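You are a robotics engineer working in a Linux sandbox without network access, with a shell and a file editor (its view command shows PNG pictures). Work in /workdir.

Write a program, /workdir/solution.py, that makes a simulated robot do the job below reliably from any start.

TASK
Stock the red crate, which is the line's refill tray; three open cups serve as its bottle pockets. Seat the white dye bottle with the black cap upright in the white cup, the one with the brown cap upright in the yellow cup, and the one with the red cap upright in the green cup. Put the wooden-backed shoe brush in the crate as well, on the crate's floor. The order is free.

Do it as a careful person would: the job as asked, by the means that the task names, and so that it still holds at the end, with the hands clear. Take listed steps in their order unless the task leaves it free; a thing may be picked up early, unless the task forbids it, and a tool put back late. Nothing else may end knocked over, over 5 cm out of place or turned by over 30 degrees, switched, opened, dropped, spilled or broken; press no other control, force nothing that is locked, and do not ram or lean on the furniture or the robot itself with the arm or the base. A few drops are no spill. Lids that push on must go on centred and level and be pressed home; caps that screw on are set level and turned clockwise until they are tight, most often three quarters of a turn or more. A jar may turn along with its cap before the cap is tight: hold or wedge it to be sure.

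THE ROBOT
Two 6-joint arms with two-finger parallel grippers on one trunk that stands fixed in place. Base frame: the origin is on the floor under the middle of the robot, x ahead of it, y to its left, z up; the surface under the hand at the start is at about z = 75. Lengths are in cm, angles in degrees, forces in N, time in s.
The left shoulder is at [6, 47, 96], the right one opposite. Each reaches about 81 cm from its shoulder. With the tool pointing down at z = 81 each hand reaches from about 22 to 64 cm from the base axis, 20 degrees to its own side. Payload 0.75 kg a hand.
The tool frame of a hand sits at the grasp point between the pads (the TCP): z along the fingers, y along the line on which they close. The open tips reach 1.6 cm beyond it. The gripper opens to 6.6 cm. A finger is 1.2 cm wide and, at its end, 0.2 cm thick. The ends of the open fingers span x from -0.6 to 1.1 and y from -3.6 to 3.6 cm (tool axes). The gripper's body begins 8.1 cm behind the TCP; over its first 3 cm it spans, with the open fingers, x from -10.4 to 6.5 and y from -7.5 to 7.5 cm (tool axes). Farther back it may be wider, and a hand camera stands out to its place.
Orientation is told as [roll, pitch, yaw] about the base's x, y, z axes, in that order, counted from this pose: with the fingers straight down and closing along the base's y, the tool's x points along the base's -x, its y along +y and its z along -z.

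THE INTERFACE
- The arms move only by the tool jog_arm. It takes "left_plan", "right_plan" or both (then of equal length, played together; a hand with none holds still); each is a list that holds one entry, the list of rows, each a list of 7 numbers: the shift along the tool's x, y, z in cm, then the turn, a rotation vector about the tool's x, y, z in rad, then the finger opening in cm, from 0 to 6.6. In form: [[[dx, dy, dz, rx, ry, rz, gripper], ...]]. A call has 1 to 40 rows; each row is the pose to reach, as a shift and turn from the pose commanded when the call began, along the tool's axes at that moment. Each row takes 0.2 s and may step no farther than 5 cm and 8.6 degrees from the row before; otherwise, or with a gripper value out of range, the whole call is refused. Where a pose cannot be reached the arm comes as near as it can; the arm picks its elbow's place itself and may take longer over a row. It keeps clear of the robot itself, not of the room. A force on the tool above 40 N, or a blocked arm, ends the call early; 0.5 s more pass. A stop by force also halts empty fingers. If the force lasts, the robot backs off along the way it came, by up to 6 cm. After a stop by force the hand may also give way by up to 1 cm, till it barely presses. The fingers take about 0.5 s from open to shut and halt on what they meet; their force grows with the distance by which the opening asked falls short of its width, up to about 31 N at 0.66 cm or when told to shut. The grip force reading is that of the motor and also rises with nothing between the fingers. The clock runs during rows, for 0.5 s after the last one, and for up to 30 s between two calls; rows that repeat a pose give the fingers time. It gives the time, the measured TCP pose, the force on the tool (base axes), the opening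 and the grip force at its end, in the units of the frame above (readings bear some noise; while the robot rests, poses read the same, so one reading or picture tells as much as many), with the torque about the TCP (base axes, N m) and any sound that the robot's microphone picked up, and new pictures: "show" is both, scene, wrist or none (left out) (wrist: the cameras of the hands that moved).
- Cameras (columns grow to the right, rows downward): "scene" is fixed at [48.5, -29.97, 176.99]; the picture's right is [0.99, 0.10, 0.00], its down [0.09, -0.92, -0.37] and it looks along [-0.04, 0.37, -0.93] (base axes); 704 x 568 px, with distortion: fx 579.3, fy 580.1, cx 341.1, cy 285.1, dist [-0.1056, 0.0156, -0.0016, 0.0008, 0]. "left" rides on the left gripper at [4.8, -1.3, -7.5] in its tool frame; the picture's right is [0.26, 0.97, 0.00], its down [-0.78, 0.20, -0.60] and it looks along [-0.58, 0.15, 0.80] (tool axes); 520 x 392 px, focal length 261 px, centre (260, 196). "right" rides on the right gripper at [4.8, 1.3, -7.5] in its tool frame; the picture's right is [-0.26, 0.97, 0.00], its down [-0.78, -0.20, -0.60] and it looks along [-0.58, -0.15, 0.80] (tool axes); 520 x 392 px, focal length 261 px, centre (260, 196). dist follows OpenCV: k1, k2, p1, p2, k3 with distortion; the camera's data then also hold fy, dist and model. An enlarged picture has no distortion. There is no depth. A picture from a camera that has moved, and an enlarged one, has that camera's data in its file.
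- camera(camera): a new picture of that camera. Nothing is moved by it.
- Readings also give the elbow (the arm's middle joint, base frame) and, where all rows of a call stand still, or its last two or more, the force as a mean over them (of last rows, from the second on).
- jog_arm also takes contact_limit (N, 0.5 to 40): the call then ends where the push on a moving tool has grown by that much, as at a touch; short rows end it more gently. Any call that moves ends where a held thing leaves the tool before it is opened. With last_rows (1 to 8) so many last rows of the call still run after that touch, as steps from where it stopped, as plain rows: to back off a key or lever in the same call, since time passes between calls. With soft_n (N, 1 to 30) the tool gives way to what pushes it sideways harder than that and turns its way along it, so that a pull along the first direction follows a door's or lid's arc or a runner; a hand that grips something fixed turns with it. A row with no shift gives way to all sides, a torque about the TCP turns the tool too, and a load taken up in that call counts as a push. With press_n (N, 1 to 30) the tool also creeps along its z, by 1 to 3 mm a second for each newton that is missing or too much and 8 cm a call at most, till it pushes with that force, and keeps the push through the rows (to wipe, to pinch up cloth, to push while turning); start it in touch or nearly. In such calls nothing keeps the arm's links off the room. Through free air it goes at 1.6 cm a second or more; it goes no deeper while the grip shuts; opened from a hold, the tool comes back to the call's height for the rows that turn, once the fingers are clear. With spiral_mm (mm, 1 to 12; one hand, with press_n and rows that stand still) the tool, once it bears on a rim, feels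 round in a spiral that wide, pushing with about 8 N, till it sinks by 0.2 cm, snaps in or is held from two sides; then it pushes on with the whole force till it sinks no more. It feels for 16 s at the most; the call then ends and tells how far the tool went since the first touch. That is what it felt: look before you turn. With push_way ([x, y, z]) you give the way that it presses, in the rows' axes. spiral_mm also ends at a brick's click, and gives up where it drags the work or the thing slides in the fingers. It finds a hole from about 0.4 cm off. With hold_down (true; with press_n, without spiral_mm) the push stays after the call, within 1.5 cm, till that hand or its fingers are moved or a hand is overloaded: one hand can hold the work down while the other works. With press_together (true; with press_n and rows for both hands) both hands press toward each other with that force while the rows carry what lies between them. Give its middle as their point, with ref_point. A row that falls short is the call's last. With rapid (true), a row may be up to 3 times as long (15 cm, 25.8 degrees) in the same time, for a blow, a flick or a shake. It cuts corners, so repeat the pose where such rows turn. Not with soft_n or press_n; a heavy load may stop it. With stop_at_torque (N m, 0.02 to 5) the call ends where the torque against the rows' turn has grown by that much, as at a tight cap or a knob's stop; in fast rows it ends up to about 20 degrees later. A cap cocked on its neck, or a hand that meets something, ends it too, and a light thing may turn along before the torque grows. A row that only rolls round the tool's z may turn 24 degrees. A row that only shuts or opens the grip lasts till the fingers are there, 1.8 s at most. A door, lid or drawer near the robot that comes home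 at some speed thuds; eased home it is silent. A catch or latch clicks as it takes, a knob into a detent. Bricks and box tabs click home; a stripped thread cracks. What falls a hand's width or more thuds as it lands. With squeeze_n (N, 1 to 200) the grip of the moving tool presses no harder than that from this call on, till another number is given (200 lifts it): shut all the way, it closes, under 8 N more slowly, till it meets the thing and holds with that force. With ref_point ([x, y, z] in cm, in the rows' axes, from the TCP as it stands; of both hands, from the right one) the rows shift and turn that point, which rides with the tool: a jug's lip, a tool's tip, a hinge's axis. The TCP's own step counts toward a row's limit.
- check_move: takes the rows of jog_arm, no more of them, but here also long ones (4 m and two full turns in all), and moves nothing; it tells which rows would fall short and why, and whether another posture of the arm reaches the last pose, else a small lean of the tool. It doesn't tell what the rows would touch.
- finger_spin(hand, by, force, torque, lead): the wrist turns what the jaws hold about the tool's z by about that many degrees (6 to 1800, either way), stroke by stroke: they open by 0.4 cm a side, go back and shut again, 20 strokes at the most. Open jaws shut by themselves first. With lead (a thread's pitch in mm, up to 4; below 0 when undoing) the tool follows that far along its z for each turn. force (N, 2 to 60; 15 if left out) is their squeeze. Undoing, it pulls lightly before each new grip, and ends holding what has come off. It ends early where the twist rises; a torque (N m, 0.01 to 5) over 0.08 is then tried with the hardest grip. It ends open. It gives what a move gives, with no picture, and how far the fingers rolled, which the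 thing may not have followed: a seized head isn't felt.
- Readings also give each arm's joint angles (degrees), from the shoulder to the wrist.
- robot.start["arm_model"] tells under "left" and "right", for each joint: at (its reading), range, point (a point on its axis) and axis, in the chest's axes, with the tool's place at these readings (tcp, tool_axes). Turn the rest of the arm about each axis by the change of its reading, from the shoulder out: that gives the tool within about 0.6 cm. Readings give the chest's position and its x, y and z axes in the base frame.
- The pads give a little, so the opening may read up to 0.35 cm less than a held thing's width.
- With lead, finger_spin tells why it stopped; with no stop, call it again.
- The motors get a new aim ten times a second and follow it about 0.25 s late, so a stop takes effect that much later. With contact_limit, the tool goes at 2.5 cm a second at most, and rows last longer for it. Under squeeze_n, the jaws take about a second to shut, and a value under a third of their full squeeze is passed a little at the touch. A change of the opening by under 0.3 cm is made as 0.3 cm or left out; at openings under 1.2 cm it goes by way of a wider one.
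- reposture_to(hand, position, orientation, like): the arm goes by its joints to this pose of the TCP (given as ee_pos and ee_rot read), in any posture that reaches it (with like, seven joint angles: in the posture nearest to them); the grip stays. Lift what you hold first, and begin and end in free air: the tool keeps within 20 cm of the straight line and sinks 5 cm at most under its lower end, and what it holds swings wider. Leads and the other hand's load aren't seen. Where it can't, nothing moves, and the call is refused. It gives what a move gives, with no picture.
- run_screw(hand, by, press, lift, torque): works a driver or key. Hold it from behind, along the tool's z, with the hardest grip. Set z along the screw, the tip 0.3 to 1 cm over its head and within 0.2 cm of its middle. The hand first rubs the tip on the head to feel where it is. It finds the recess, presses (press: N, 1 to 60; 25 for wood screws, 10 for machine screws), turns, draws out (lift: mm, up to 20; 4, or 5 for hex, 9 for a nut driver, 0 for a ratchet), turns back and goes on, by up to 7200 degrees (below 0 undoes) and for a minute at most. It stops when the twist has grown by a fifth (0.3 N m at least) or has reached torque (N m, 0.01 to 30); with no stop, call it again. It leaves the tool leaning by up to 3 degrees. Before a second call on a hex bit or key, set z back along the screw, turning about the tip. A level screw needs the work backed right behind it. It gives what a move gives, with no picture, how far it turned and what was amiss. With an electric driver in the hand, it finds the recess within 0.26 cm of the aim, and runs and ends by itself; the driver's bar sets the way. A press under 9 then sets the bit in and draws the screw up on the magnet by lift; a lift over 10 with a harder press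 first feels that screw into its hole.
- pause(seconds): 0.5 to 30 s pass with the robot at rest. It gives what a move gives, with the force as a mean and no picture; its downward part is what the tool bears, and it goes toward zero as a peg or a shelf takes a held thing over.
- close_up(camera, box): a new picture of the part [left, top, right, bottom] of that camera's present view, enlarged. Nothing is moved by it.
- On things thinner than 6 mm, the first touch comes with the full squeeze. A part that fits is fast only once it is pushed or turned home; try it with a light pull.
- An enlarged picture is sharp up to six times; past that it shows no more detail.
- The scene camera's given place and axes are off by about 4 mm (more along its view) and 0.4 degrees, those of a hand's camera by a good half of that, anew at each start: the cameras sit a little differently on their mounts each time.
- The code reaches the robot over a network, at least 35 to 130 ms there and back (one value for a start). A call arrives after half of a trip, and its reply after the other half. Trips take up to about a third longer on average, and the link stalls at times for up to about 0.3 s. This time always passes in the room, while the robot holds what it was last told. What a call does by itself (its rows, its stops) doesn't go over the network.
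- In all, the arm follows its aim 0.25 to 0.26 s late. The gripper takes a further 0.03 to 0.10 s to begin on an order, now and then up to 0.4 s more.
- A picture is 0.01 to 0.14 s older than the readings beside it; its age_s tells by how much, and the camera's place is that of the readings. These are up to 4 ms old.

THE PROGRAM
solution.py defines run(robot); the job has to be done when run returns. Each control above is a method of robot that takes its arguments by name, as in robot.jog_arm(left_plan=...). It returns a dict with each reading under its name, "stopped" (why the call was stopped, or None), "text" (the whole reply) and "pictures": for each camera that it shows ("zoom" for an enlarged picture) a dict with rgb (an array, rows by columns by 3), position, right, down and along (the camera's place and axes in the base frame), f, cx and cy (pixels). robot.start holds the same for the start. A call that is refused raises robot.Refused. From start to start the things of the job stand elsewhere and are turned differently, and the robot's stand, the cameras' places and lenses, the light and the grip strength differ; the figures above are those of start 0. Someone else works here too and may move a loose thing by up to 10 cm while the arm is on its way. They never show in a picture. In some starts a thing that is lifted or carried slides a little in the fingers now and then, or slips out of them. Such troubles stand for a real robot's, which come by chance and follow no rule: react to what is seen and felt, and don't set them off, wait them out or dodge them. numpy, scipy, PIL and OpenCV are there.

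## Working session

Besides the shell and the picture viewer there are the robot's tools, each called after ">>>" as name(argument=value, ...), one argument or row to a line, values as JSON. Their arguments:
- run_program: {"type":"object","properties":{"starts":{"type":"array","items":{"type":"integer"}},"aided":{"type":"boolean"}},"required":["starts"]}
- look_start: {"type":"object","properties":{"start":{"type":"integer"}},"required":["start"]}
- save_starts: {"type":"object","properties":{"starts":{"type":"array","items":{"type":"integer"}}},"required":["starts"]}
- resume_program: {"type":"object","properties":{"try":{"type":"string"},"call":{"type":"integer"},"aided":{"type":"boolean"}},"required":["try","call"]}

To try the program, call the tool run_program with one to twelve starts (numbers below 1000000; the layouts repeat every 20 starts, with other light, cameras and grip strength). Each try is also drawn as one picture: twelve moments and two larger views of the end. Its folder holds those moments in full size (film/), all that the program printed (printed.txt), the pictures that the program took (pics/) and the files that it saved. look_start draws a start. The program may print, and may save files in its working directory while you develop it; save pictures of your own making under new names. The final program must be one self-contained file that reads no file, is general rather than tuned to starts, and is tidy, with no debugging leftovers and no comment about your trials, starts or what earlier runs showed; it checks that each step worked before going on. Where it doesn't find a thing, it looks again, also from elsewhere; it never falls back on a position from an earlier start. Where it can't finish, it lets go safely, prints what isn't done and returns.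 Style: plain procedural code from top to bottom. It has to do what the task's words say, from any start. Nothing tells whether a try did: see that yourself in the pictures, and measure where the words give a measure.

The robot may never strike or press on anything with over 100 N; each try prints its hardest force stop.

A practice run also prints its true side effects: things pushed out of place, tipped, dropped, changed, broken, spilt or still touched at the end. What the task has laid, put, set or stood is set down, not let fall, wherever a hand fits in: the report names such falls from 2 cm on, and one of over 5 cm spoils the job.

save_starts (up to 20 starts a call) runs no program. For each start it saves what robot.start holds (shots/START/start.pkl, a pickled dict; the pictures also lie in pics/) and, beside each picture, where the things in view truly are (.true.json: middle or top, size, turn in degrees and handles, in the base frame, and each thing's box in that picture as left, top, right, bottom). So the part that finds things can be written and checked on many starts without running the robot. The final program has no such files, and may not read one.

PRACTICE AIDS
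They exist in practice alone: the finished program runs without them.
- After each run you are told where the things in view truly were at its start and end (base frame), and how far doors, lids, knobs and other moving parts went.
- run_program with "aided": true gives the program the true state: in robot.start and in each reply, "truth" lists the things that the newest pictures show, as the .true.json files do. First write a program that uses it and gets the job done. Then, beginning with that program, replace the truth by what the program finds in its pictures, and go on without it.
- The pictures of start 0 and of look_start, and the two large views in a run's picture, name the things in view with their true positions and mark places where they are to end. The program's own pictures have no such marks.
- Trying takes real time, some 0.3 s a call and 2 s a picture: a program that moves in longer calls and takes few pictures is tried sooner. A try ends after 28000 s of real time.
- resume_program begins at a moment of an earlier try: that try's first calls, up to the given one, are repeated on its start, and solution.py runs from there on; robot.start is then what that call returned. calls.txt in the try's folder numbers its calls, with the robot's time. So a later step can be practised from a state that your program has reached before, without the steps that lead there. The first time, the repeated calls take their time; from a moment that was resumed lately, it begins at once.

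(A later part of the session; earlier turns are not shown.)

```bash
cd /workdir && ls -la . dev runs && cat dev/build.sh && cat dev/p1_geom.py dev/p2_shapes.py dev/p3_fit.py
```

```text
.:
total 80
drwxr-xr-x  8 agent agent  4096 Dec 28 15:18 .
drwxr-xr-x 22 root  root   4096 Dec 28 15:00 ..
drwxr-xr-x  2 agent agent  4096 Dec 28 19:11 dev
drwxr-xr-x  2 agent agent  4096 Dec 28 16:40 my
drwxr-xr-x  2 agent agent  4096 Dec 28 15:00 pics
drwxr-xr-x 19 agent agent  4096 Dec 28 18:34 runs
drwxr-xr-x 22 agent agent  4096 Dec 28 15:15 shots
-rw-r--r--  1 agent agent 45464 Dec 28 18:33 solution.py
drwxr-xr-x  3 agent agent  4096 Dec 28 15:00 start0

dev:
total 136
drwxr-xr-x 2 agent agent  4096 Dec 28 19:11 .
drwxr-xr-x 8 agent agent  4096 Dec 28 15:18 ..
-rw-r--r-- 1 agent agent  2748 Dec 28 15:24 base.py
-rw-r--r-- 1 agent agent  1731 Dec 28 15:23 boxfit.py
-rw-r--r-- 1 agent agent   390 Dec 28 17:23 brief.py
-rwxr-xr-x 1 agent agent   184 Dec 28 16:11 build.sh
-rw-r--r-- 1 agent agent  1086 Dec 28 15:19 e1.py
-rw-r--r-- 1 agent agent  2532 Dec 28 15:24 e2.py
-rw-r--r-- 1 agent agent  1107 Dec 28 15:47 e3.py
-rw-r--r-- 1 agent agent  2154 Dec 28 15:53 e4.py
-rw-r--r-- 1 agent agent  2479 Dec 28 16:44 e5.py
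-rw-r--r-- 1 agent agent  2321 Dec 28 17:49 e6.py
-rw-r--r-- 1 agent agent  2518 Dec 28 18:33 e7.py
-rw-r--r-- 1 agent agent   115 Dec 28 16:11 env.py
-rw-r--r-- 1 agent agent   628 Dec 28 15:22 mont.py
-rw-r--r-- 1 agent agent  1976 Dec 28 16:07 p1_geom.py
-rw-r--r-- 1 agent agent  3315 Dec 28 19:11 p2_shapes.py
-rw-r--r-- 1 agent agent  9558 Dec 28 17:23 p3_fit.py
-rw-r--r-- 1 agent agent  8761 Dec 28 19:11 p4_find.py
-rw-r--r-- 1 agent agent  8007 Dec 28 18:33 p5_arm.py
-rw-r--r-- 1 agent agent  4737 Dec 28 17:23 p6_handcam.py
-rw-r--r-- 1 agent agent 12058 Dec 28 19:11 p7_flow.py
-rw-r--r-- 1 agent agent   816 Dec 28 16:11 p8_aid.py
-rw-r--r-- 1 agent agent  2585 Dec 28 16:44 p9_debug.py
-rw-r--r-- 1 agent agent   238 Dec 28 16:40 sv.py
-rw-r--r-- 1 agent agent  2425 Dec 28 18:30 tools.py

runs:
total 76
drwxr-xr-x 19 agent agent 4096 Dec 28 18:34 .
drwxr-xr-x  8 agent agent 4096 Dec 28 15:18 ..
drwxr-xr-x  4 agent agent 4096 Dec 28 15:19 002_start0
drwxr-xr-x  4 agent agent 4096 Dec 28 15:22 003_start0
drwxr-xr-x  4 agent agent 4096 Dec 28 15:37 004_start0
drwxr-xr-x  4 agent agent 4096 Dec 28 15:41 005_start0
drwxr-xr-x  4 agent agent 4096 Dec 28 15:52 006_start0
drwxr-xr-x  4 agent agent 4096 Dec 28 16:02 007_start0
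drwxr-xr-x  4 agent agent 4096 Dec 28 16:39 008_start0
drwxr-xr-x  4 agent agent 4096 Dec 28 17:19 009_start0
drwxr-xr-x  4 agent agent 4096 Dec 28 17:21 009_start3
drwxr-xr-x  4 agent agent 4096 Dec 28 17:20 009_start7
drwxr-xr-x  4 agent agent 4096 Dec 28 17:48 010_start0
drwxr-xr-x  4 agent agent 4096 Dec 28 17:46 010_start13
drwxr-xr-x  4 agent agent 4096 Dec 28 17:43 010_start7
drwxr-xr-x  4 agent agent 4096 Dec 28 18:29 011_start0
drwxr-xr-x  4 agent agent 4096 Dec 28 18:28 011_start16
drwxr-xr-x  4 agent agent 4096 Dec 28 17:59 011_start7
drwxr-xr-x  4 agent agent 4096 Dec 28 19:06 012_start7
#!/bin/bash
cd /workdir/dev
if [ "$1" = aid ]; then cat p1_* p2_* p3_* p5_* p6_* p7_* p8_* p9_* > ../solution.py; else cat p1_* p2_* p3_* p4_* p5_* p6_* p7_* p9_* > ../solution.py; fi
"""Stock the red crate: three dye bottles into their cups, the shoe brush onto its floor.

Lengths are in cm and angles in degrees.  A pose is a pair (position, 3 x 3 axes).
"""
import itertools

import cv2
import numpy as np
from scipy.spatial import ConvexHull
from scipy.spatial.transform import Rotation

UP = np.array([0.0, 0.0, 1.0])
TABLE = 75.0


# ---------------------------------------------------------------- geometry

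def turn(axis, degrees):
    return Rotation.from_euler(axis, degrees, degrees=True).as_matrix()


def turn_by(vector):
    return Rotation.from_rotvec(vector).as_matrix()


def turn_vector(axes):
    return Rotation.from_matrix(axes).as_rotvec()


def unit(vector):
    return vector / (np.linalg.norm(vector, axis=-1, keepdims=True) + 1e-12)


def heading(vector):
    return np.degrees(np.arctan2(vector[1], vector[0]))


def angle_between(a, b):
    return np.degrees(np.arccos(np.clip(unit(a) @ unit(b), -1, 1)))


def turn_onto(a, b):
    """The smallest turn that takes direction a to direction b."""
    return turn_by(unit(np.cross(a, b)) * np.radians(angle_between(a, b)))


def flat(vector):
    return np.array([vector[0], vector[1], 0.0])


def compose(a, b):
    return a[0] + a[1] @ b[0], a[1] @ b[1]


def inverse(pose):
    return -pose[1].T @ pose[0], pose[1].T


def to_world(pose, points):
    return points @ pose[1].T + pose[0]


def to_local(pose, points):
    return (points - pose[0]) @ pose[1]


def block(xs, ys, zs):
    return np.array(list(itertools.product(xs, ys, zs)), float)


def lathe(profile, sides=32):
    a = np.arange(sides) * 2 * np.pi / sides
    return np.vstack([np.c_[r * np.cos(a), r * np.sin(a), np.full(sides, z)] for z, r in profile])


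def solid(corners, key=None):
    """A convex piece.  key weighs log(R, G, B) so that the piece outshines its surroundings."""
    faces = np.unique(ConvexHull(corners).equations.round(4), axis=0)
    return {"corners": corners, "faces": faces, "key": key}


# ---------------------------------------------------------------- what the things look like

WHITE, DARK, RED = (0, 0, 1), (0, 0, -1), (1, -1, 0)
YELLOW, GREEN, WOOD = (0, 1, -1), (-1, 1, 0), (0, 1.5, 0)

BOTTLE_RADIUS, BOTTLE_HEIGHT, CAP_MIDDLE = 2.79, 15.1, 14.15
BOTTLE = [solid(lathe([(0.0, 2.7), (0.2, 2.79), (7.8, 2.79)]), WHITE),
          solid(lathe([(7.8, 2.79), (10.03, 2.79)])),
          solid(lathe([(10.03, 2.79), (11.6, 2.79), (13.18, 0.98)]), WHITE),
          solid(lathe([(13.18, 1.35), (15.1, 1.35)]), DARK)]
BRUSH_LENGTH, BRUSH_WIDTH, BRUSH_HEIGHT = 16.0, 5.2, 3.8
BRUSH = [solid(block((-8, 8), (-2.6, 2.6), (2.4, 3.8)), WOOD),
         solid(block((-7.5, 7.5), (-2.2, 2.2), (0, 2.4)))]
CRATE_HEIGHT, CRATE_FLOOR = 10.0, 0.4
CRATE_INSIDE = np.array([17.4, 12.4])
CRATE_OUTLINE = [solid(np.vstack([block((-18.65, 18.65), (-13.65, 13.65), (9.4, 10.05)),
                                  block((-18, 18), (-13, 13), (0,))]), RED)]
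CRATE_WALLS = [solid(block(xs, ys, (0, CRATE_HEIGHT))) for xs, ys in (
    ((-18.7, 18.7), (-13.7, -12.4)), ((-18.7, 18.7), (12.4, 13.7)),
    ((-18.7, -17.4), (-13.7, 13.7)), ((17.4, 18.7), (-13.7, 13.7)))]
CUPS = {"white cup": solid(lathe([(0, 4.0), (9.1, 4.52)]), WHITE),
        "yellow cup": solid(lathe([(0, 3.92), (9.05, 4.33)]), YELLOW),
        "green cup": solid(lathe([(0, 3.9), (8.1, 4.0)]), GREEN)}
CUP_FLOOR = 0.4
CUP_FOR = {"black bottle": "white cup", "brown bottle": "yellow cup", "red bottle": "green cup"}
SHAPE = {"crate": CRATE_OUTLINE, "brush": BRUSH, **dict.fromkeys(CUP_FOR, BOTTLE),
         **{name: [cup] for name, cup in CUPS.items()}}
BULK = {**SHAPE, "crate": CRATE_WALLS}


def handle(name, pose):
    """The point by which a thing is held and about which it is matched."""
    return pose[0] + pose[1][:, 2] * (CAP_MIDDLE if name in CUP_FOR else 0)


def height_of(name):
    return max(piece["corners"][:, 2].max() for piece in SHAPE[name])


def stands(pose):
    return angle_between(pose[1][:, 2], UP) < 15


def hand_solids(opening):
    """The hand in its tool frame: fingers, rail, camera, bracket and wrist."""
    w = opening / 2
    fingers = [np.vstack([block((-0.6, 1.1), (s * w, s * (w + 0.3)), (1.6,)),
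                          block((-2.5, 2.5), (s * w, s * (w + 2.4)), (-3.8,)),
                          block((-2.0, 2.0), (s * w, s * (w + 2.4)), (-8.0,))]) for s in (-1, 1)]
    rest = [block((-2.2, 2.2), (-7.5, 7.5), (-11.5, -8.0)),
            block((2.2, 6.5), (-2.5, 2.5), (-10.5, -8.0)),
            block((-10.6, -2.2), (-2.5, 2.5), (-14.0, -8.3)),
            block((-3.0, 3.0), (-3.0, 3.0), (-23.0, -11.5))]
    return [solid(corners) for corners in fingers + rest]


def fill(pieces, spacing=1.3):
    """Points spread through some solids, for clearance tests."""
    points = []
    for piece in pieces:
        corners = piece["corners"][::1 if len(piece["corners"]) < 20 else 4]
        for a, b in itertools.combinations(corners, 2):
            points.append(np.linspace(a, b, int(np.linalg.norm(b - a) / spacing) + 2))
    points = np.vstack([piece["corners"] for piece in pieces] + points)
    return points[np.unique(np.round(points / spacing), axis=0, return_index=True)[1]]


HAND_POINTS = fill(hand_solids(6.6))
THING_POINTS = {"brush": fill(BRUSH), **dict.fromkeys(CUP_FOR, fill(BOTTLE))}


# ---------------------------------------------------------------- fitting outlines to pictures

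def make_view(picture):
    """A pinhole camera pose and the logarithm of its colours."""
    rgb, f = picture["rgb"], picture["f"]
    centre = np.array([picture["cx"], picture["cy"]], float)
    if "dist" in picture:
        given = np.array([[f, 0, centre[0]], [0, picture.get("fy", f), centre[1]], [0, 0, 1]])
        ideal = np.array([[f, 0, centre[0]], [0, f, centre[1]], [0, 0, 1]])
        rgb = cv2.undistort(rgb, given, np.array(picture["dist"], float), None, ideal)
    axes = turn_by(turn_vector(np.array([picture[k] for k in ("right", "down", "along")]).T))
    smooth = cv2.GaussianBlur(rgb.astype(np.float32), (0, 0), 0.8)
    return {"pose": (np.array(picture["position"], float), axes), "f": f, "centre": centre - 0.5,
            "size": np.array(rgb.shape[1::-1]), "rgb": smooth, "log": np.log(smooth + 20),
            "screens": []}


def project(view, points):
    local = to_local(view["pose"], points)
    return local[..., :2] / np.maximum(local[..., 2:], 0.5) * view["f"] + view["centre"]


def at_height(view, pixel, z):
    """Where the ray through a pixel meets a level plane."""
    origin, axes = view["pose"]
    ray = axes @ np.append((pixel - view["centre"]) / view["f"], 1)
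    return origin + ray * (z - origin[2]) / ray[2]


def sample(image, pixels):
    spots = pixels.reshape(-1, pixels.shape[-2], 2).astype(np.float32)
    values = cv2.remap(image, spots, None, cv2.INTER_LINEAR, borderValue=(np.nan,) * 3)
    return values.reshape(*pixels.shape[:-1], -1)


def in_sight(view, points, screens):
    """Which points lie in the picture with none of the (pose, solid) screens before them."""
    pixels = project(view, points)
    clear = np.all((pixels > 3) & (pixels < view["size"] - 4), axis=1)
    clear &= to_local(view["pose"], points)[:, 2] > 1.5
    clear &= np.isfinite(sample(view["log"], pixels)[:, 0])
    starts = points + 0.15 * unit(view["pose"][0] - points)
    for pose, piece in screens:
        normals, offsets = piece["faces"][:, :3], piece["faces"][:, 3]
        near = to_local(pose, starts) @ normals.T + offsets
        far = to_local(pose, view["pose"][0]) @ normals.T + offsets
        crossing = near / np.where(np.abs(near - far) < 1e-9, 1e-9, near - far)
        enters = np.where(near > 0, np.where(far > 0, 2, crossing), 0).max(axis=1)
        leaves = np.where((near <= 0) & (far > 0), crossing, 1).min(axis=1)
        clear &= enters > leaves
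    return clear


def screens_of(things, but=()):
    return [(pose, piece) for name, pose in things.items() if name not in but for piece in BULK[name]]


def outline(view, name, pose, screens, spacing=4.0):
    """Visible points on the outlines of a thing's pieces, their outward normals and colour keys."""
    found = []
    for piece in SHAPE[name]:
        if piece["key"] is None:
            continue
        corners = to_world(pose, piece["corners"])
        pixels = project(view, corners)
        ring = cv2.convexHull(pixels.astype(np.float32), returnPoints=False)[:, 0]
        a, b = ring, np.roll(ring, -1)
        sides = pixels[b] - pixels[a]
        lengths = np.linalg.norm(sides, axis=1)
        run = np.append(0, np.cumsum(lengths))
        marks = np.linspace(0, run[-1], int(np.clip(run[-1] / spacing, 12, 240)), endpoint=False)
        k = np.minimum(np.searchsorted(run, marks, side="right") - 1, len(ring) - 1)
        share = ((marks - run[k]) / (lengths[k] + 1e-9))[:, None]
        depth = np.maximum(to_local(view["pose"], corners)[:, 2:], 0.5)
        share = share / depth[b[k]] / (share / depth[b[k]] + (1 - share) / depth[a[k]])
        points = corners[a[k]] * (1 - share) + corners[b[k]] * share
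        normals = unit(sides[k, ::-1] * [1, -1])
        own = [(pose, other) for other in SHAPE[name] if other is not piece]
        keep = in_sight(view, points, screens + own + view["screens"])
        if piece["key"] == DARK:
            # A cap is sure to stand out only against its own bottle.
            keep &= ~in_sight(view, points + 8 * unit(points - view["pose"][0]), own)
        found.append(np.c_[points, normals, np.tile(piece["key"], (len(k), 1))][keep])
    found = np.vstack(found)
    return found[:, :3], found[:, 3:5], found[:, 5:]


def contrast(view, pixels, normals, keys, gap):
    """By how much the keyed colour falls from the inside to the outside of an outline."""
    step = sample(view["log"], pixels - gap * normals) - sample(view["log"], pixels + gap * normals)
    return (step * keys).sum(axis=-1)


def best_swing(view, edges, reach, stride, rolls=(0,)):
    """The turn about the camera, of up to reach pixels, that lays an outline best on the picture.

    Returns the turn in the base frame and a score of at most 1.
    """
    points, normals, keys = (part[::1 + len(part) // 160] for part in edges)
    if len(points) < 8:
        return np.eye(3), 0.0
    steps = np.arange(-np.ceil(reach / stride), np.ceil(reach / stride) + 1) * stride / view["f"]
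    swings = np.array(list(itertools.product(steps, steps, np.radians(rolls))))
    turns = turn_by(swings)
    rays = to_local(view["pose"], points) @ turns.transpose(0, 2, 1)
    pixels = rays[..., :2] / rays[..., 2:] * view["f"] + view["centre"]
    fall = contrast(view, pixels, normals, keys, max(1.5, stride))
    scores = np.nan_to_num(np.tanh(fall / 0.4), nan=0.1).mean(axis=1)
    scores -= 0.05 * (swings ** 2).sum(axis=1) / steps[-1] ** 2
    axes = view["pose"][1]
    return axes @ turns[scores.argmax()] @ axes.T, scores.max()


def swung(pose, swing, pivot):
    return pivot + swing @ (pose[0] - pivot), swing @ pose[1]


def find_edges(view, edges, reach):
    """For each outline point: how far along its normal the picture's edge lies, and how sure."""
    points, normals, keys = edges
    offsets = np.arange(-np.ceil(reach) - 1, np.ceil(reach) + 1.5, 0.5)
    spots = project(view, points) + offsets[:, None, None] * normals
    inside, outside = (np.exp(sample(view["log"], spots + gap * normals)) for gap in (-1.25, 1.25))
    # One brightness for the whole search line, or edges would shift toward their dark side.
    level = np.nansum(inside + outside, axis=0) / np.maximum(np.isfinite(inside + outside).sum(axis=0) * 2, 1)
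    fall = ((inside - outside) / (level + 1e-6) * keys).sum(axis=-1)
    peak = np.zeros(fall.shape, bool)
    peak[1:-1] = (fall[1:-1] >= fall[:-2]) & (fall[1:-1] > fall[2:])
    fall = np.nan_to_num(fall)
    liking = peak * np.tanh(fall / 0.5) * np.exp(-0.7 * (offsets[:, None] / reach) ** 2)
    k, n = np.clip(liking.argmax(axis=0), 1, len(offsets) - 2), np.arange(len(points))
    before, top, after = fall[k - 1, n], fall[k, n], fall[k + 1, n]
    fine = np.clip((before - after) / np.minimum(2 * (before - 2 * top + after), -1e-6), -0.5, 0.5)
    return offsets[k] + 0.5 * fine, peak[k, n] * np.clip((top - 0.08) / 0.17, 0, 1)


def fit(view, things, loose, reach, camera=(0,) * 6, prior=None):
    """Move things, and the camera, till the outlines lie on the picture's edges.

    loose names the things to match, each with its leeway along and about x, y, z; the rest only
    hide them.  Returns the new poses, the share of each outline that was found, and the view.
    """
    things, view, prior = dict(things), dict(view), {**things, "camera": view["pose"], **(prior or {})}
    names = list(loose) + ["camera"]
    leeway = np.array([*loose.values(), camera], float) * [1, 1, 1, *[np.pi / 180] * 3] + 1e-6
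    for span in np.append(np.geomspace(reach, 2.5, 6), [2.5, 2.0]):
        poses = {**things, "camera": view["pose"]}
        normal = np.diag(leeway.ravel() ** -2)
        pull = normal @ np.concatenate([np.append(handle(n, prior[n]) - handle(n, poses[n]),
                                                  turn_vector(prior[n][1] @ poses[n][1].T)) for n in names])
        rows, gaps, weights, match = [np.zeros((0, len(pull)))], [[]], [[]], {}
        for k, name in enumerate(loose):
            edges = outline(view, name, things[name], screens_of(things, but=[name]))
            points, normals, _ = edges
            match[name] = 0.0
            if len(points) < 8:
                continue
            gap, weight = find_edges(view, edges, span)
            match[name] = float(np.mean(weight * (np.abs(gap) < 2)))
            local = to_local(view["pose"], points)
            slope = np.c_[normals, -(normals * local[:, :2]).sum(axis=1) / local[:, 2]]
            slope = (slope * view["f"] / local[:, 2:]) @ view["pose"][1].T
            row = np.zeros((len(points), len(pull)))
            row[:, 6 * k:6 * k + 6] = np.c_[slope, np.cross(points - handle(name, things[name]), slope)]
            row[:, -6:] = -np.c_[slope, np.cross(points - view["pose"][0], slope)]
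            rows.append(row), gaps.append(gap), weights.append(weight)
        rows, gaps, weights = np.vstack(rows), np.concatenate(gaps), np.concatenate(weights)
        step = np.zeros(len(pull))
        for tolerance in (span, span / 2, span / 3):
            trust = 0.25 * weights / (1 + ((gaps - rows @ step) / tolerance) ** 2) ** 2 / (span / 2) ** 2
            step = np.linalg.solve(normal + (rows.T * trust) @ rows, pull + (rows.T * trust) @ gaps)
        for name, part in zip(names, step.reshape(-1, 6)):
            position, axes = swung(poses[name], turn_by(part[3:]), handle(name, poses[name]))
            poses[name] = position + part[:3], axes
        view["pose"] = poses.pop("camera")
        things = poses
    return things, match, view
```

```bash
cd /workdir && cat dev/p4_find.py dev/p5_arm.py
```

```text
# ---------------------------------------------------------------- finding things in a picture

CELL = 0.4
GRID = np.dstack(np.meshgrid(np.arange(12, 94, CELL), np.arange(-72, 78, CELL), indexing="ij"))
# Least and greatest log G, log R/G and log G/B, each against the table's.
COLOURS = {"crate": ((-9, 0.35, -9), (9, 9, 0.1)),
           "white cup": ((-0.3, -9, -9), (9, -0.08, 0.03)),
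           "yellow cup": ((-9, -9, 0.35), (9, 0.25, 9)),
           "green cup": ((-9, -9, -0.02), (9, -0.25, 9)),
           "brush": ((0.02, -0.17, 0.04), (9, 0.2, 0.45)),
           "table": ((-0.65, -0.13, -0.09), (0.35, 0.2, 0.09)),
           **dict.fromkeys(CUP_FOR, ((0.4, -9, -9), (9, 0.1, 0.03)))}
CAP_REDNESS = {"black bottle": (-9, 0.09), "brown bottle": (0.09, 0.5), "red bottle": (0.5, 9)}
LEVEL = (2, 2, 0, 0, 0, 8)


def tones(colours):
    red, green, blue = np.moveaxis(colours, -1, 0)
    return np.stack([green, red - green, green - blue], axis=-1)


def overhead(view, z):
    """The picture's tones laid out on the level plane at a height."""
    return tones(sample(view["log"], project(view, np.dstack([GRID, np.full(GRID.shape[:2], z)]))))


def looks_like(view, name, z):
    """Which cells of a level plane have the colour of a thing."""
    if "table" not in view:
        plane = overhead(view, TABLE)
        brown = np.all((plane[..., 1:] > (0.14, 0.08)) & (plane[..., 1:] < (0.45, 0.3)), axis=-1)
        view["table"] = np.median(plane[brown], axis=0) if brown.any() else np.full(3, np.nan)
    plane, (least, most) = overhead(view, z) - view["table"], COLOURS[name]
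    return np.all((plane > least) & (plane < most), axis=-1).astype(np.float32)


def likely_places(likeness, inside, headings, count):
    """The (place, heading) pairs at which a shape, given as a test on its own x and y, fits best."""
    steps = np.arange(-60, 61) * CELL
    x, y = np.meshgrid(steps, steps, indexing="ij")
    scores = []
    for angle in np.radians(headings):
        shape = inside(x * np.cos(angle) + y * np.sin(angle), y * np.cos(angle) - x * np.sin(angle))
        border = cv2.dilate(shape.astype(np.uint8), np.ones((9, 9))).astype(bool) & ~shape
        scores.append(cv2.filter2D(likeness, -1, shape / shape.sum() - 0.7 * border / border.sum()))
    best, which = np.max(scores, axis=0), np.argmax(scores, axis=0)
    tops = np.argwhere((best > 0.22) & (best >= cv2.dilate(best, np.ones((11, 11)))))
    places = []
    for cell in map(tuple, tops[np.argsort(-best[tuple(tops.T)])]):
        if len(places) < count and all(np.linalg.norm(GRID[cell] - place) > 2 for place, _ in places):
            places.append((GRID[cell], headings[which[cell]]))
    return places


def in_crate(things, point, margin=0.0):
    return "crate" in things and np.all(np.abs(to_local(things["crate"], point)[:2]) < CRATE_INSIDE - margin)


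def cup_round(things, point):
    """The name of the cup that a point is in or over, or None."""
    near = [name for name in CUPS if name in things and np.linalg.norm(flat(point - things[name][0])) < 2]
    return near[0] if near else None


def resting(things, place, in_cups=True):
    """The point at a place on whatever would bear a thing there."""
    point = np.append(place[:2], TABLE)
    rise = CRATE_FLOOR * in_crate(things, point) + CUP_FLOOR * bool(in_cups and cup_round(things, point))
    return point + rise * UP


def guesses(view, name, things):
    """Poses at which a thing may be, by its colour and rough shape."""
    if name == "crate":
        places = likely_places(looks_like(view, name, TABLE + CRATE_HEIGHT),
                               lambda x, y: (abs(x) < 18.7) & (abs(y) < 13.7), range(0, 180, 3), 2)
        return [(np.append(place, TABLE), turn("z", angle)) for place, angle in places]
    if name in CUPS:
        places = likely_places(looks_like(view, name, TABLE + 7), lambda x, y: np.hypot(x, y) < 4.3, [0], 30)
        poses = [(resting(things, place, in_cups=False), np.eye(3)) for place, _ in places]
        return [pose for pose in poses if in_crate(things, pose[0], 2)][:3]
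    if name == "brush":
        places = likely_places(looks_like(view, name, TABLE + BRUSH_HEIGHT),
                               lambda x, y: (abs(x) < 8) & (abs(y) < 2.6), range(0, 180, 6), 5)
        return [(resting(things, place), turn("z", angle)) for place, angle in places]
    places = likely_places(looks_like(view, name, TABLE + 12), lambda x, y: abs(np.hypot(x, y) - 2) < 0.8, [0], 10)
    poses = [(resting(things, place), np.eye(3)) for place, _ in places]
    poses += [(raised(things[cup], CUP_FLOOR)[0], np.eye(3)) for cup in CUPS if cup in things]
    places = likely_places(looks_like(view, name, TABLE + 3.5),
                           lambda x, y: (abs(y) < 2.6) & ((abs(x + 2.5) < 3.9) | (abs(x - 4.9) < 1.2)),
                           range(0, 360, 10), 6)
    for place, angle in places:
        axes = turn("ZY", [angle, 90])
        poses.append((resting(things, place) + BOTTLE_RADIUS * UP - 6.5 * axes[:, 2], axes))
    return poses


def settle(view, name, guess, things):
    """Match a guessed pose to the picture's edges, keeping it level.  Returns (match, pose)."""
    things = {**things, name: guess}
    edges = outline(view, name, guess, screens_of(things, but=[name]))
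    if len(edges[0]) < 12:
        return 0.0, guess
    middle = edges[0].mean(axis=0)
    scale = view["f"] / to_local(view["pose"], middle)[2]
    swing, _ = best_swing(view, edges, 2.4 * scale, 0.3 * scale)
    moved = at_height(view, project(view, swung((middle, np.eye(3)), swing, view["pose"][0])[0]), middle[2])
    things[name] = guess[0] + moved - middle, guess[1]
    things, match, _ = fit(view, things, {name: LEVEL}, max(1.1 * scale, 4))
    return match[name], things[name]


def colour_at(view, pose, points, screens):
    points = to_world(pose, points)
    points = points[in_sight(view, points, screens + view["screens"])]
    if len(points) < 3:
        return np.full(3, np.nan)
    return np.median(tones(sample(view["log"], project(view, points))), axis=0)


def which_bottle(view, pose, things):
    """Name a bottle by how much redder its cap is than its white shoulder; None if it is no bottle."""
    screens = screens_of(things) + [(pose, piece) for piece in BOTTLE]
    shoulder = colour_at(view, pose, lathe([(10.9, 2.8), (12.1, 2.25)], 24), screens)
    cap = colour_at(view, pose, lathe([(15.1, 0.3), (15.1, 0.7)], 8), screens)
    if not stands(pose) or np.isnan(cap[0]):
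        facing = heading(to_local(pose, view["pose"][0]))
        side = lathe([(z, r) for z, r in ((13.9, 1.36), (14.4, 1.36))], 24)
        cap = colour_at(view, pose, side[side[:, 0] > 0.9] @ turn("z", facing).T, screens)
    if not shoulder[0] > max(cap[0], view["table"][0]) + 0.35:
        return None
    return next(name for name, (low, high) in CAP_REDNESS.items() if low <= cap[1] - shoulder[1] < high)


def apart(name, pose, things):
    """Whether a bottle or the brush at a pose leaves room for the others."""
    core = to_world(pose, np.linspace((0, 0, 2), (0, 0, 12), 5) if name in CUP_FOR else
                    np.linspace((-6, 0, 2), (6, 0, 2), 5))
    return clearance(core, screens_of({n: things[n] for n in things if n in THING_POINTS}), floor=0) > 1.0


def find_things(view, wanted, known):
    """The poses of those wanted things that a picture shows; known holds their last and other poses."""
    things = {name: pose for name, pose in known.items() if name not in wanted}
    found = {}
    for name in ("crate", *CUPS, "bottles", "brush"):
        if name in wanted:
            others = {**known, **things} if name in CUPS else things
            poses = guesses(view, name, things) + [known[name]] * (name in known) if name in known else guesses(view, name, things)
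            match, pose = max([(0, None)] + [settle(view, name, pose, others) for pose in poses], key=lambda m: m[0])
            debug("found", name, round(match, 2), pose=(name, pose) if pose else None)
            if match > 0.5:
                found[name] = things[name] = pose
        elif name == "bottles" and set(wanted) & set(CUP_FOR):
            poses = guesses(view, "red bottle", things) + [known[n] for n in CUP_FOR if n in wanted and n in known]
            for match, pose in sorted((settle(view, "red bottle", pose, things) for pose in poses), key=lambda m: -m[0]):
                bottle = which_bottle(view, pose, things) if match > 0.5 and apart("red bottle", pose, things) else None
                if bottle: debug("found", bottle, round(match, 2), "stands" if stands(pose) else "lies", bottle in things, pose=(bottle, pose))
                if bottle and bottle not in things:
                    found[bottle] = things[bottle] = pose
    return found


# ---------------------------------------------------------------- arm geometry and paths

HANDS = ("left", "right")
OTHER = {"left": "right", "right": "left"}
SHOULDER = {"left": np.array([6.0, 47.0, 96.0]), "right": np.array([6.0, -47.0, 96.0])}
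UPPER_ARM, FOREARM, WRIST_TO_TCP, ELBOW_OFFSET = 30.58, 30.0, 20.0, 11.3
REACH = 59.4
FINGERS_DOWN = np.diag([-1.0, 1.0, -1.0])
OPEN = 6.6


def aim(bearing, tilt, spin=0.0):
    """Tool axes that lean by tilt from straight down toward a bearing."""
    return turn("ZY", [bearing, -tilt]) @ FINGERS_DOWN @ turn("z", spin)


def bearing_of(hand, position):
    return heading(position - SHOULDER[hand])


def raised(pose, by):
    return pose[0] + by * UP, pose[1]


def backed(pose, by):
    return pose[0] - by * pose[1][:, 2], pose[1]


def stretch(hand, pose):
    return np.linalg.norm(backed(pose, WRIST_TO_TCP)[0] - SHOULDER[hand])


def within_reach(hand, pose):
    """The pose, leant outward as far as is needed to keep the elbow a little bent."""
    if stretch(hand, pose) <= REACH:
        return pose
    outward, low, high = -turn("z", bearing_of(hand, pose[0]))[:, 1], 0.0, 0.6
    for _ in range(9):
        lean = (low + high) / 2
        too_far = stretch(hand, (pose[0], turn_by(lean * outward) @ pose[1])) > REACH
        low, high = (lean, high) if too_far else (low, lean)
    return pose[0], turn_by(high * outward) @ pose[1]


def wrist_angles(hand, pose):
    """Forearm roll, wrist pitch and tool roll at a pose; None where the arm can't take it."""
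    wrist = backed(pose, WRIST_TO_TCP)[0] - SHOULDER[hand]
    span, out = np.linalg.norm(wrist), flat(wrist) @ unit(flat(pose[0] - SHOULDER[hand]))
    if not 15 < span < REACH + 0.1 or out < 12:
        return None
    lean = angle_between(UP, wrist)
    upper = lean - np.degrees(np.arccos((UPPER_ARM ** 2 + span ** 2 - FOREARM ** 2) / (2 * UPPER_ARM * span)))
    fore = lean + np.degrees(np.arccos((FOREARM ** 2 + span ** 2 - UPPER_ARM ** 2) / (2 * FOREARM * span)))
    tool = turn("ZY", [heading(wrist), fore]).T @ pose[1]
    side = np.sign(tool[0, 2]) or 1.0
    roll = heading(side * tool[:, 2]) if abs(tool[1, 2]) > 0.01 else 0.0
    pitch = side * angle_between(UP, tool[:, 2])
    spin = heading((turn("ZY", [roll, pitch]).T @ tool)[:, 0])
    if upper - ELBOW_OFFSET > 67 or fore - upper + ELBOW_OFFSET > 170 or not -100 < pitch < 120:
        return None
    # A nearly straight wrist that also points sideways makes the forearm whirl round.
    if abs(roll) > (75 if abs(pitch) > 25 else 35) or abs(spin) > 168:
        return None
    return np.array([roll, pitch, spin])


def clearance(points, screens, floor=TABLE):
    """Roughly the least distance from some points to the table and to (pose, solid) pairs."""
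    least = points[:, 2].min() - floor
    low, high = points.min(axis=0), points.max(axis=0)
    for pose, piece in screens:
        corners = to_world(pose, piece["corners"])
        if max((corners.min(axis=0) - high).max(), (low - corners.max(axis=0)).max()) < least:
            gaps = to_local(pose, points) @ piece["faces"][:, :3].T + piece["faces"][:, 3]
            least = min(least, gaps.max(axis=1).min())
    return least


def to_polar(hand, pose):
    """Bearing and distance from the shoulder, height, and the tool's angles against that bearing."""
    bearing = bearing_of(hand, pose[0])
    angles = Rotation.from_matrix(turn("z", -bearing) @ pose[1] @ FINGERS_DOWN).as_euler("YXZ", degrees=True)
    return np.array([bearing, np.linalg.norm(flat(pose[0] - SHOULDER[hand])), pose[0][2], *angles])


def from_polar(hand, polar):
    about = turn("z", polar[0])
    position = flat(SHOULDER[hand]) + about[:, 0] * polar[1] + polar[2] * UP
    return position, about @ turn("YXZ", polar[3:]) @ FINGERS_DOWN


def arc(hand, start, goal, step, inward=0.0, rise=0.0):
    """Poses from start to goal that swing about the shoulder, bowed inward and upward halfway."""
    a, b = to_polar(hand, start), to_polar(hand, goal)
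    length = np.linalg.norm(goal[0] - start[0]) + 1.5 * np.hypot(inward, rise)
    turning = np.linalg.norm(b[3:] - a[3:]) + abs(b[0] - a[0])
    count = int(np.ceil(max(1.3 * length / step, 0.7 * turning / step, 1)))
    shares = np.arange(1, count + 1) / count
    shares -= 0.25 * np.sin(2 * np.pi * shares) / (2 * np.pi)
    bow = np.array([0, -inward, rise, 0, 0, 0])
    return [from_polar(hand, a + (b - a) * s + bow * np.sin(np.pi * s)) for s in shares]


def line(start, goal, step):
    """Poses along the straight way from start to goal."""
    spin = turn_vector(goal[1] @ start[1].T)
    turning = np.degrees(np.linalg.norm(spin))
    count = int(np.ceil(max(np.linalg.norm(goal[0] - start[0]) / step, turning / 4, 1)))
    return [(start[0] + (goal[0] - start[0]) * s, turn_by(spin * s) @ start[1])
            for s in np.arange(1, count + 1) / count]


def path_clearance(hand, poses, screens, points=HAND_POINTS, sag=0.0):
    """The least clearance along some poses; below any margin where one is out of reach."""
    if any(wrist_angles(hand, within_reach(hand, raised(pose, sag))) is None for pose in poses):
        return -99.0
    return min(clearance(to_world(within_reach(hand, pose), points), screens) for pose in poses)


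def route(hand, start, goal, screens, points=HAND_POINTS, sag=0.0):
    """How to bow the arc between two poses to stay clear of things, or None."""
    best, best_gap = None, 0.8
    enough = min(2.5, path_clearance(hand, [start, goal], screens, points) - 0.3)
    for bow in ((0, 0), (0, 3), (6, 0), (10, 0), (0, 6), (6, 4), (14, 0), (10, 6), (-6, 0), (5, 10), (0, 13)):
        gap = path_clearance(hand, arc(hand, start, goal, 2.5, *bow), screens, points, sag)
        if gap > max(enough, 0.8):
            return bow
        if gap > best_gap:
            best, best_gap = bow, gap
    return best


# ---------------------------------------------------------------- moving the arms

def tool_pose(job, hand):
    reading = job["reading"]
    return np.array(reading[hand + "_ee_pos"]), turn("xyz", reading[hand + "_ee_rot"]) @ FINGERS_DOWN


def opening_of(job, hand):
    return job["reading"][hand + "_gripper_width"]


def follow(job, hand, poses, **limits):
    """Command a hand through some poses.  Returns why it was stopped, or None."""
    poses = [within_reach(hand, pose) for pose in poses]
    for first in range(0, len(poses), 40):
        part, start = poses[first:first + 40], job["command"][hand]
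        rows = [[*to_local(start, position).tolist(), *turn_vector(start[1].T @ axes).tolist(),
                 job["grip"][hand]] for position, axes in part]
        job["reading"] = job["robot"].jog_arm(**{hand + "_plan": [rows]}, show="none", **limits)
        stopped, now = job["reading"]["stopped"], tool_pose(job, hand)
        job["command"][hand] = part[-1]
        if stopped and "row's line" in stopped:
            way = [pose for a, b in zip([start] + part, part) for pose in line(a, b, 0.1)]
            job["command"][hand] = min(way, key=lambda pose: np.linalg.norm(pose[0] - now[0]))
        elif stopped or np.linalg.norm(now[0] - part[-1][0]) > 6:
            job["command"][hand] = now
        if stopped:
            return stopped
    return None


def go_straight(job, hand, goal, step=1.5, **limits):
    return follow(job, hand, line(job["command"][hand], goal, step) + [goal], **limits)


def correct(job, hand, goal, step=1.5, turning=True):
    """Add what the measured pose lacks to the command, since the soft arm trails it."""
    now, command = tool_pose(job, hand), job["command"][hand]
    target = to_polar(hand, command) + to_polar(hand, goal) - to_polar(hand, now)
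    if not turning:
        target[3:] = to_polar(hand, command)[3:]
    return go_straight(job, hand, from_polar(hand, target), step)


def set_grip(job, hand, opening, squeeze=200):
    job["grip"][hand] = opening
    follow(job, hand, [job["command"][hand]] * (2 if squeeze > 30 else 8), squeeze_n=squeeze)
    return opening_of(job, hand)
```

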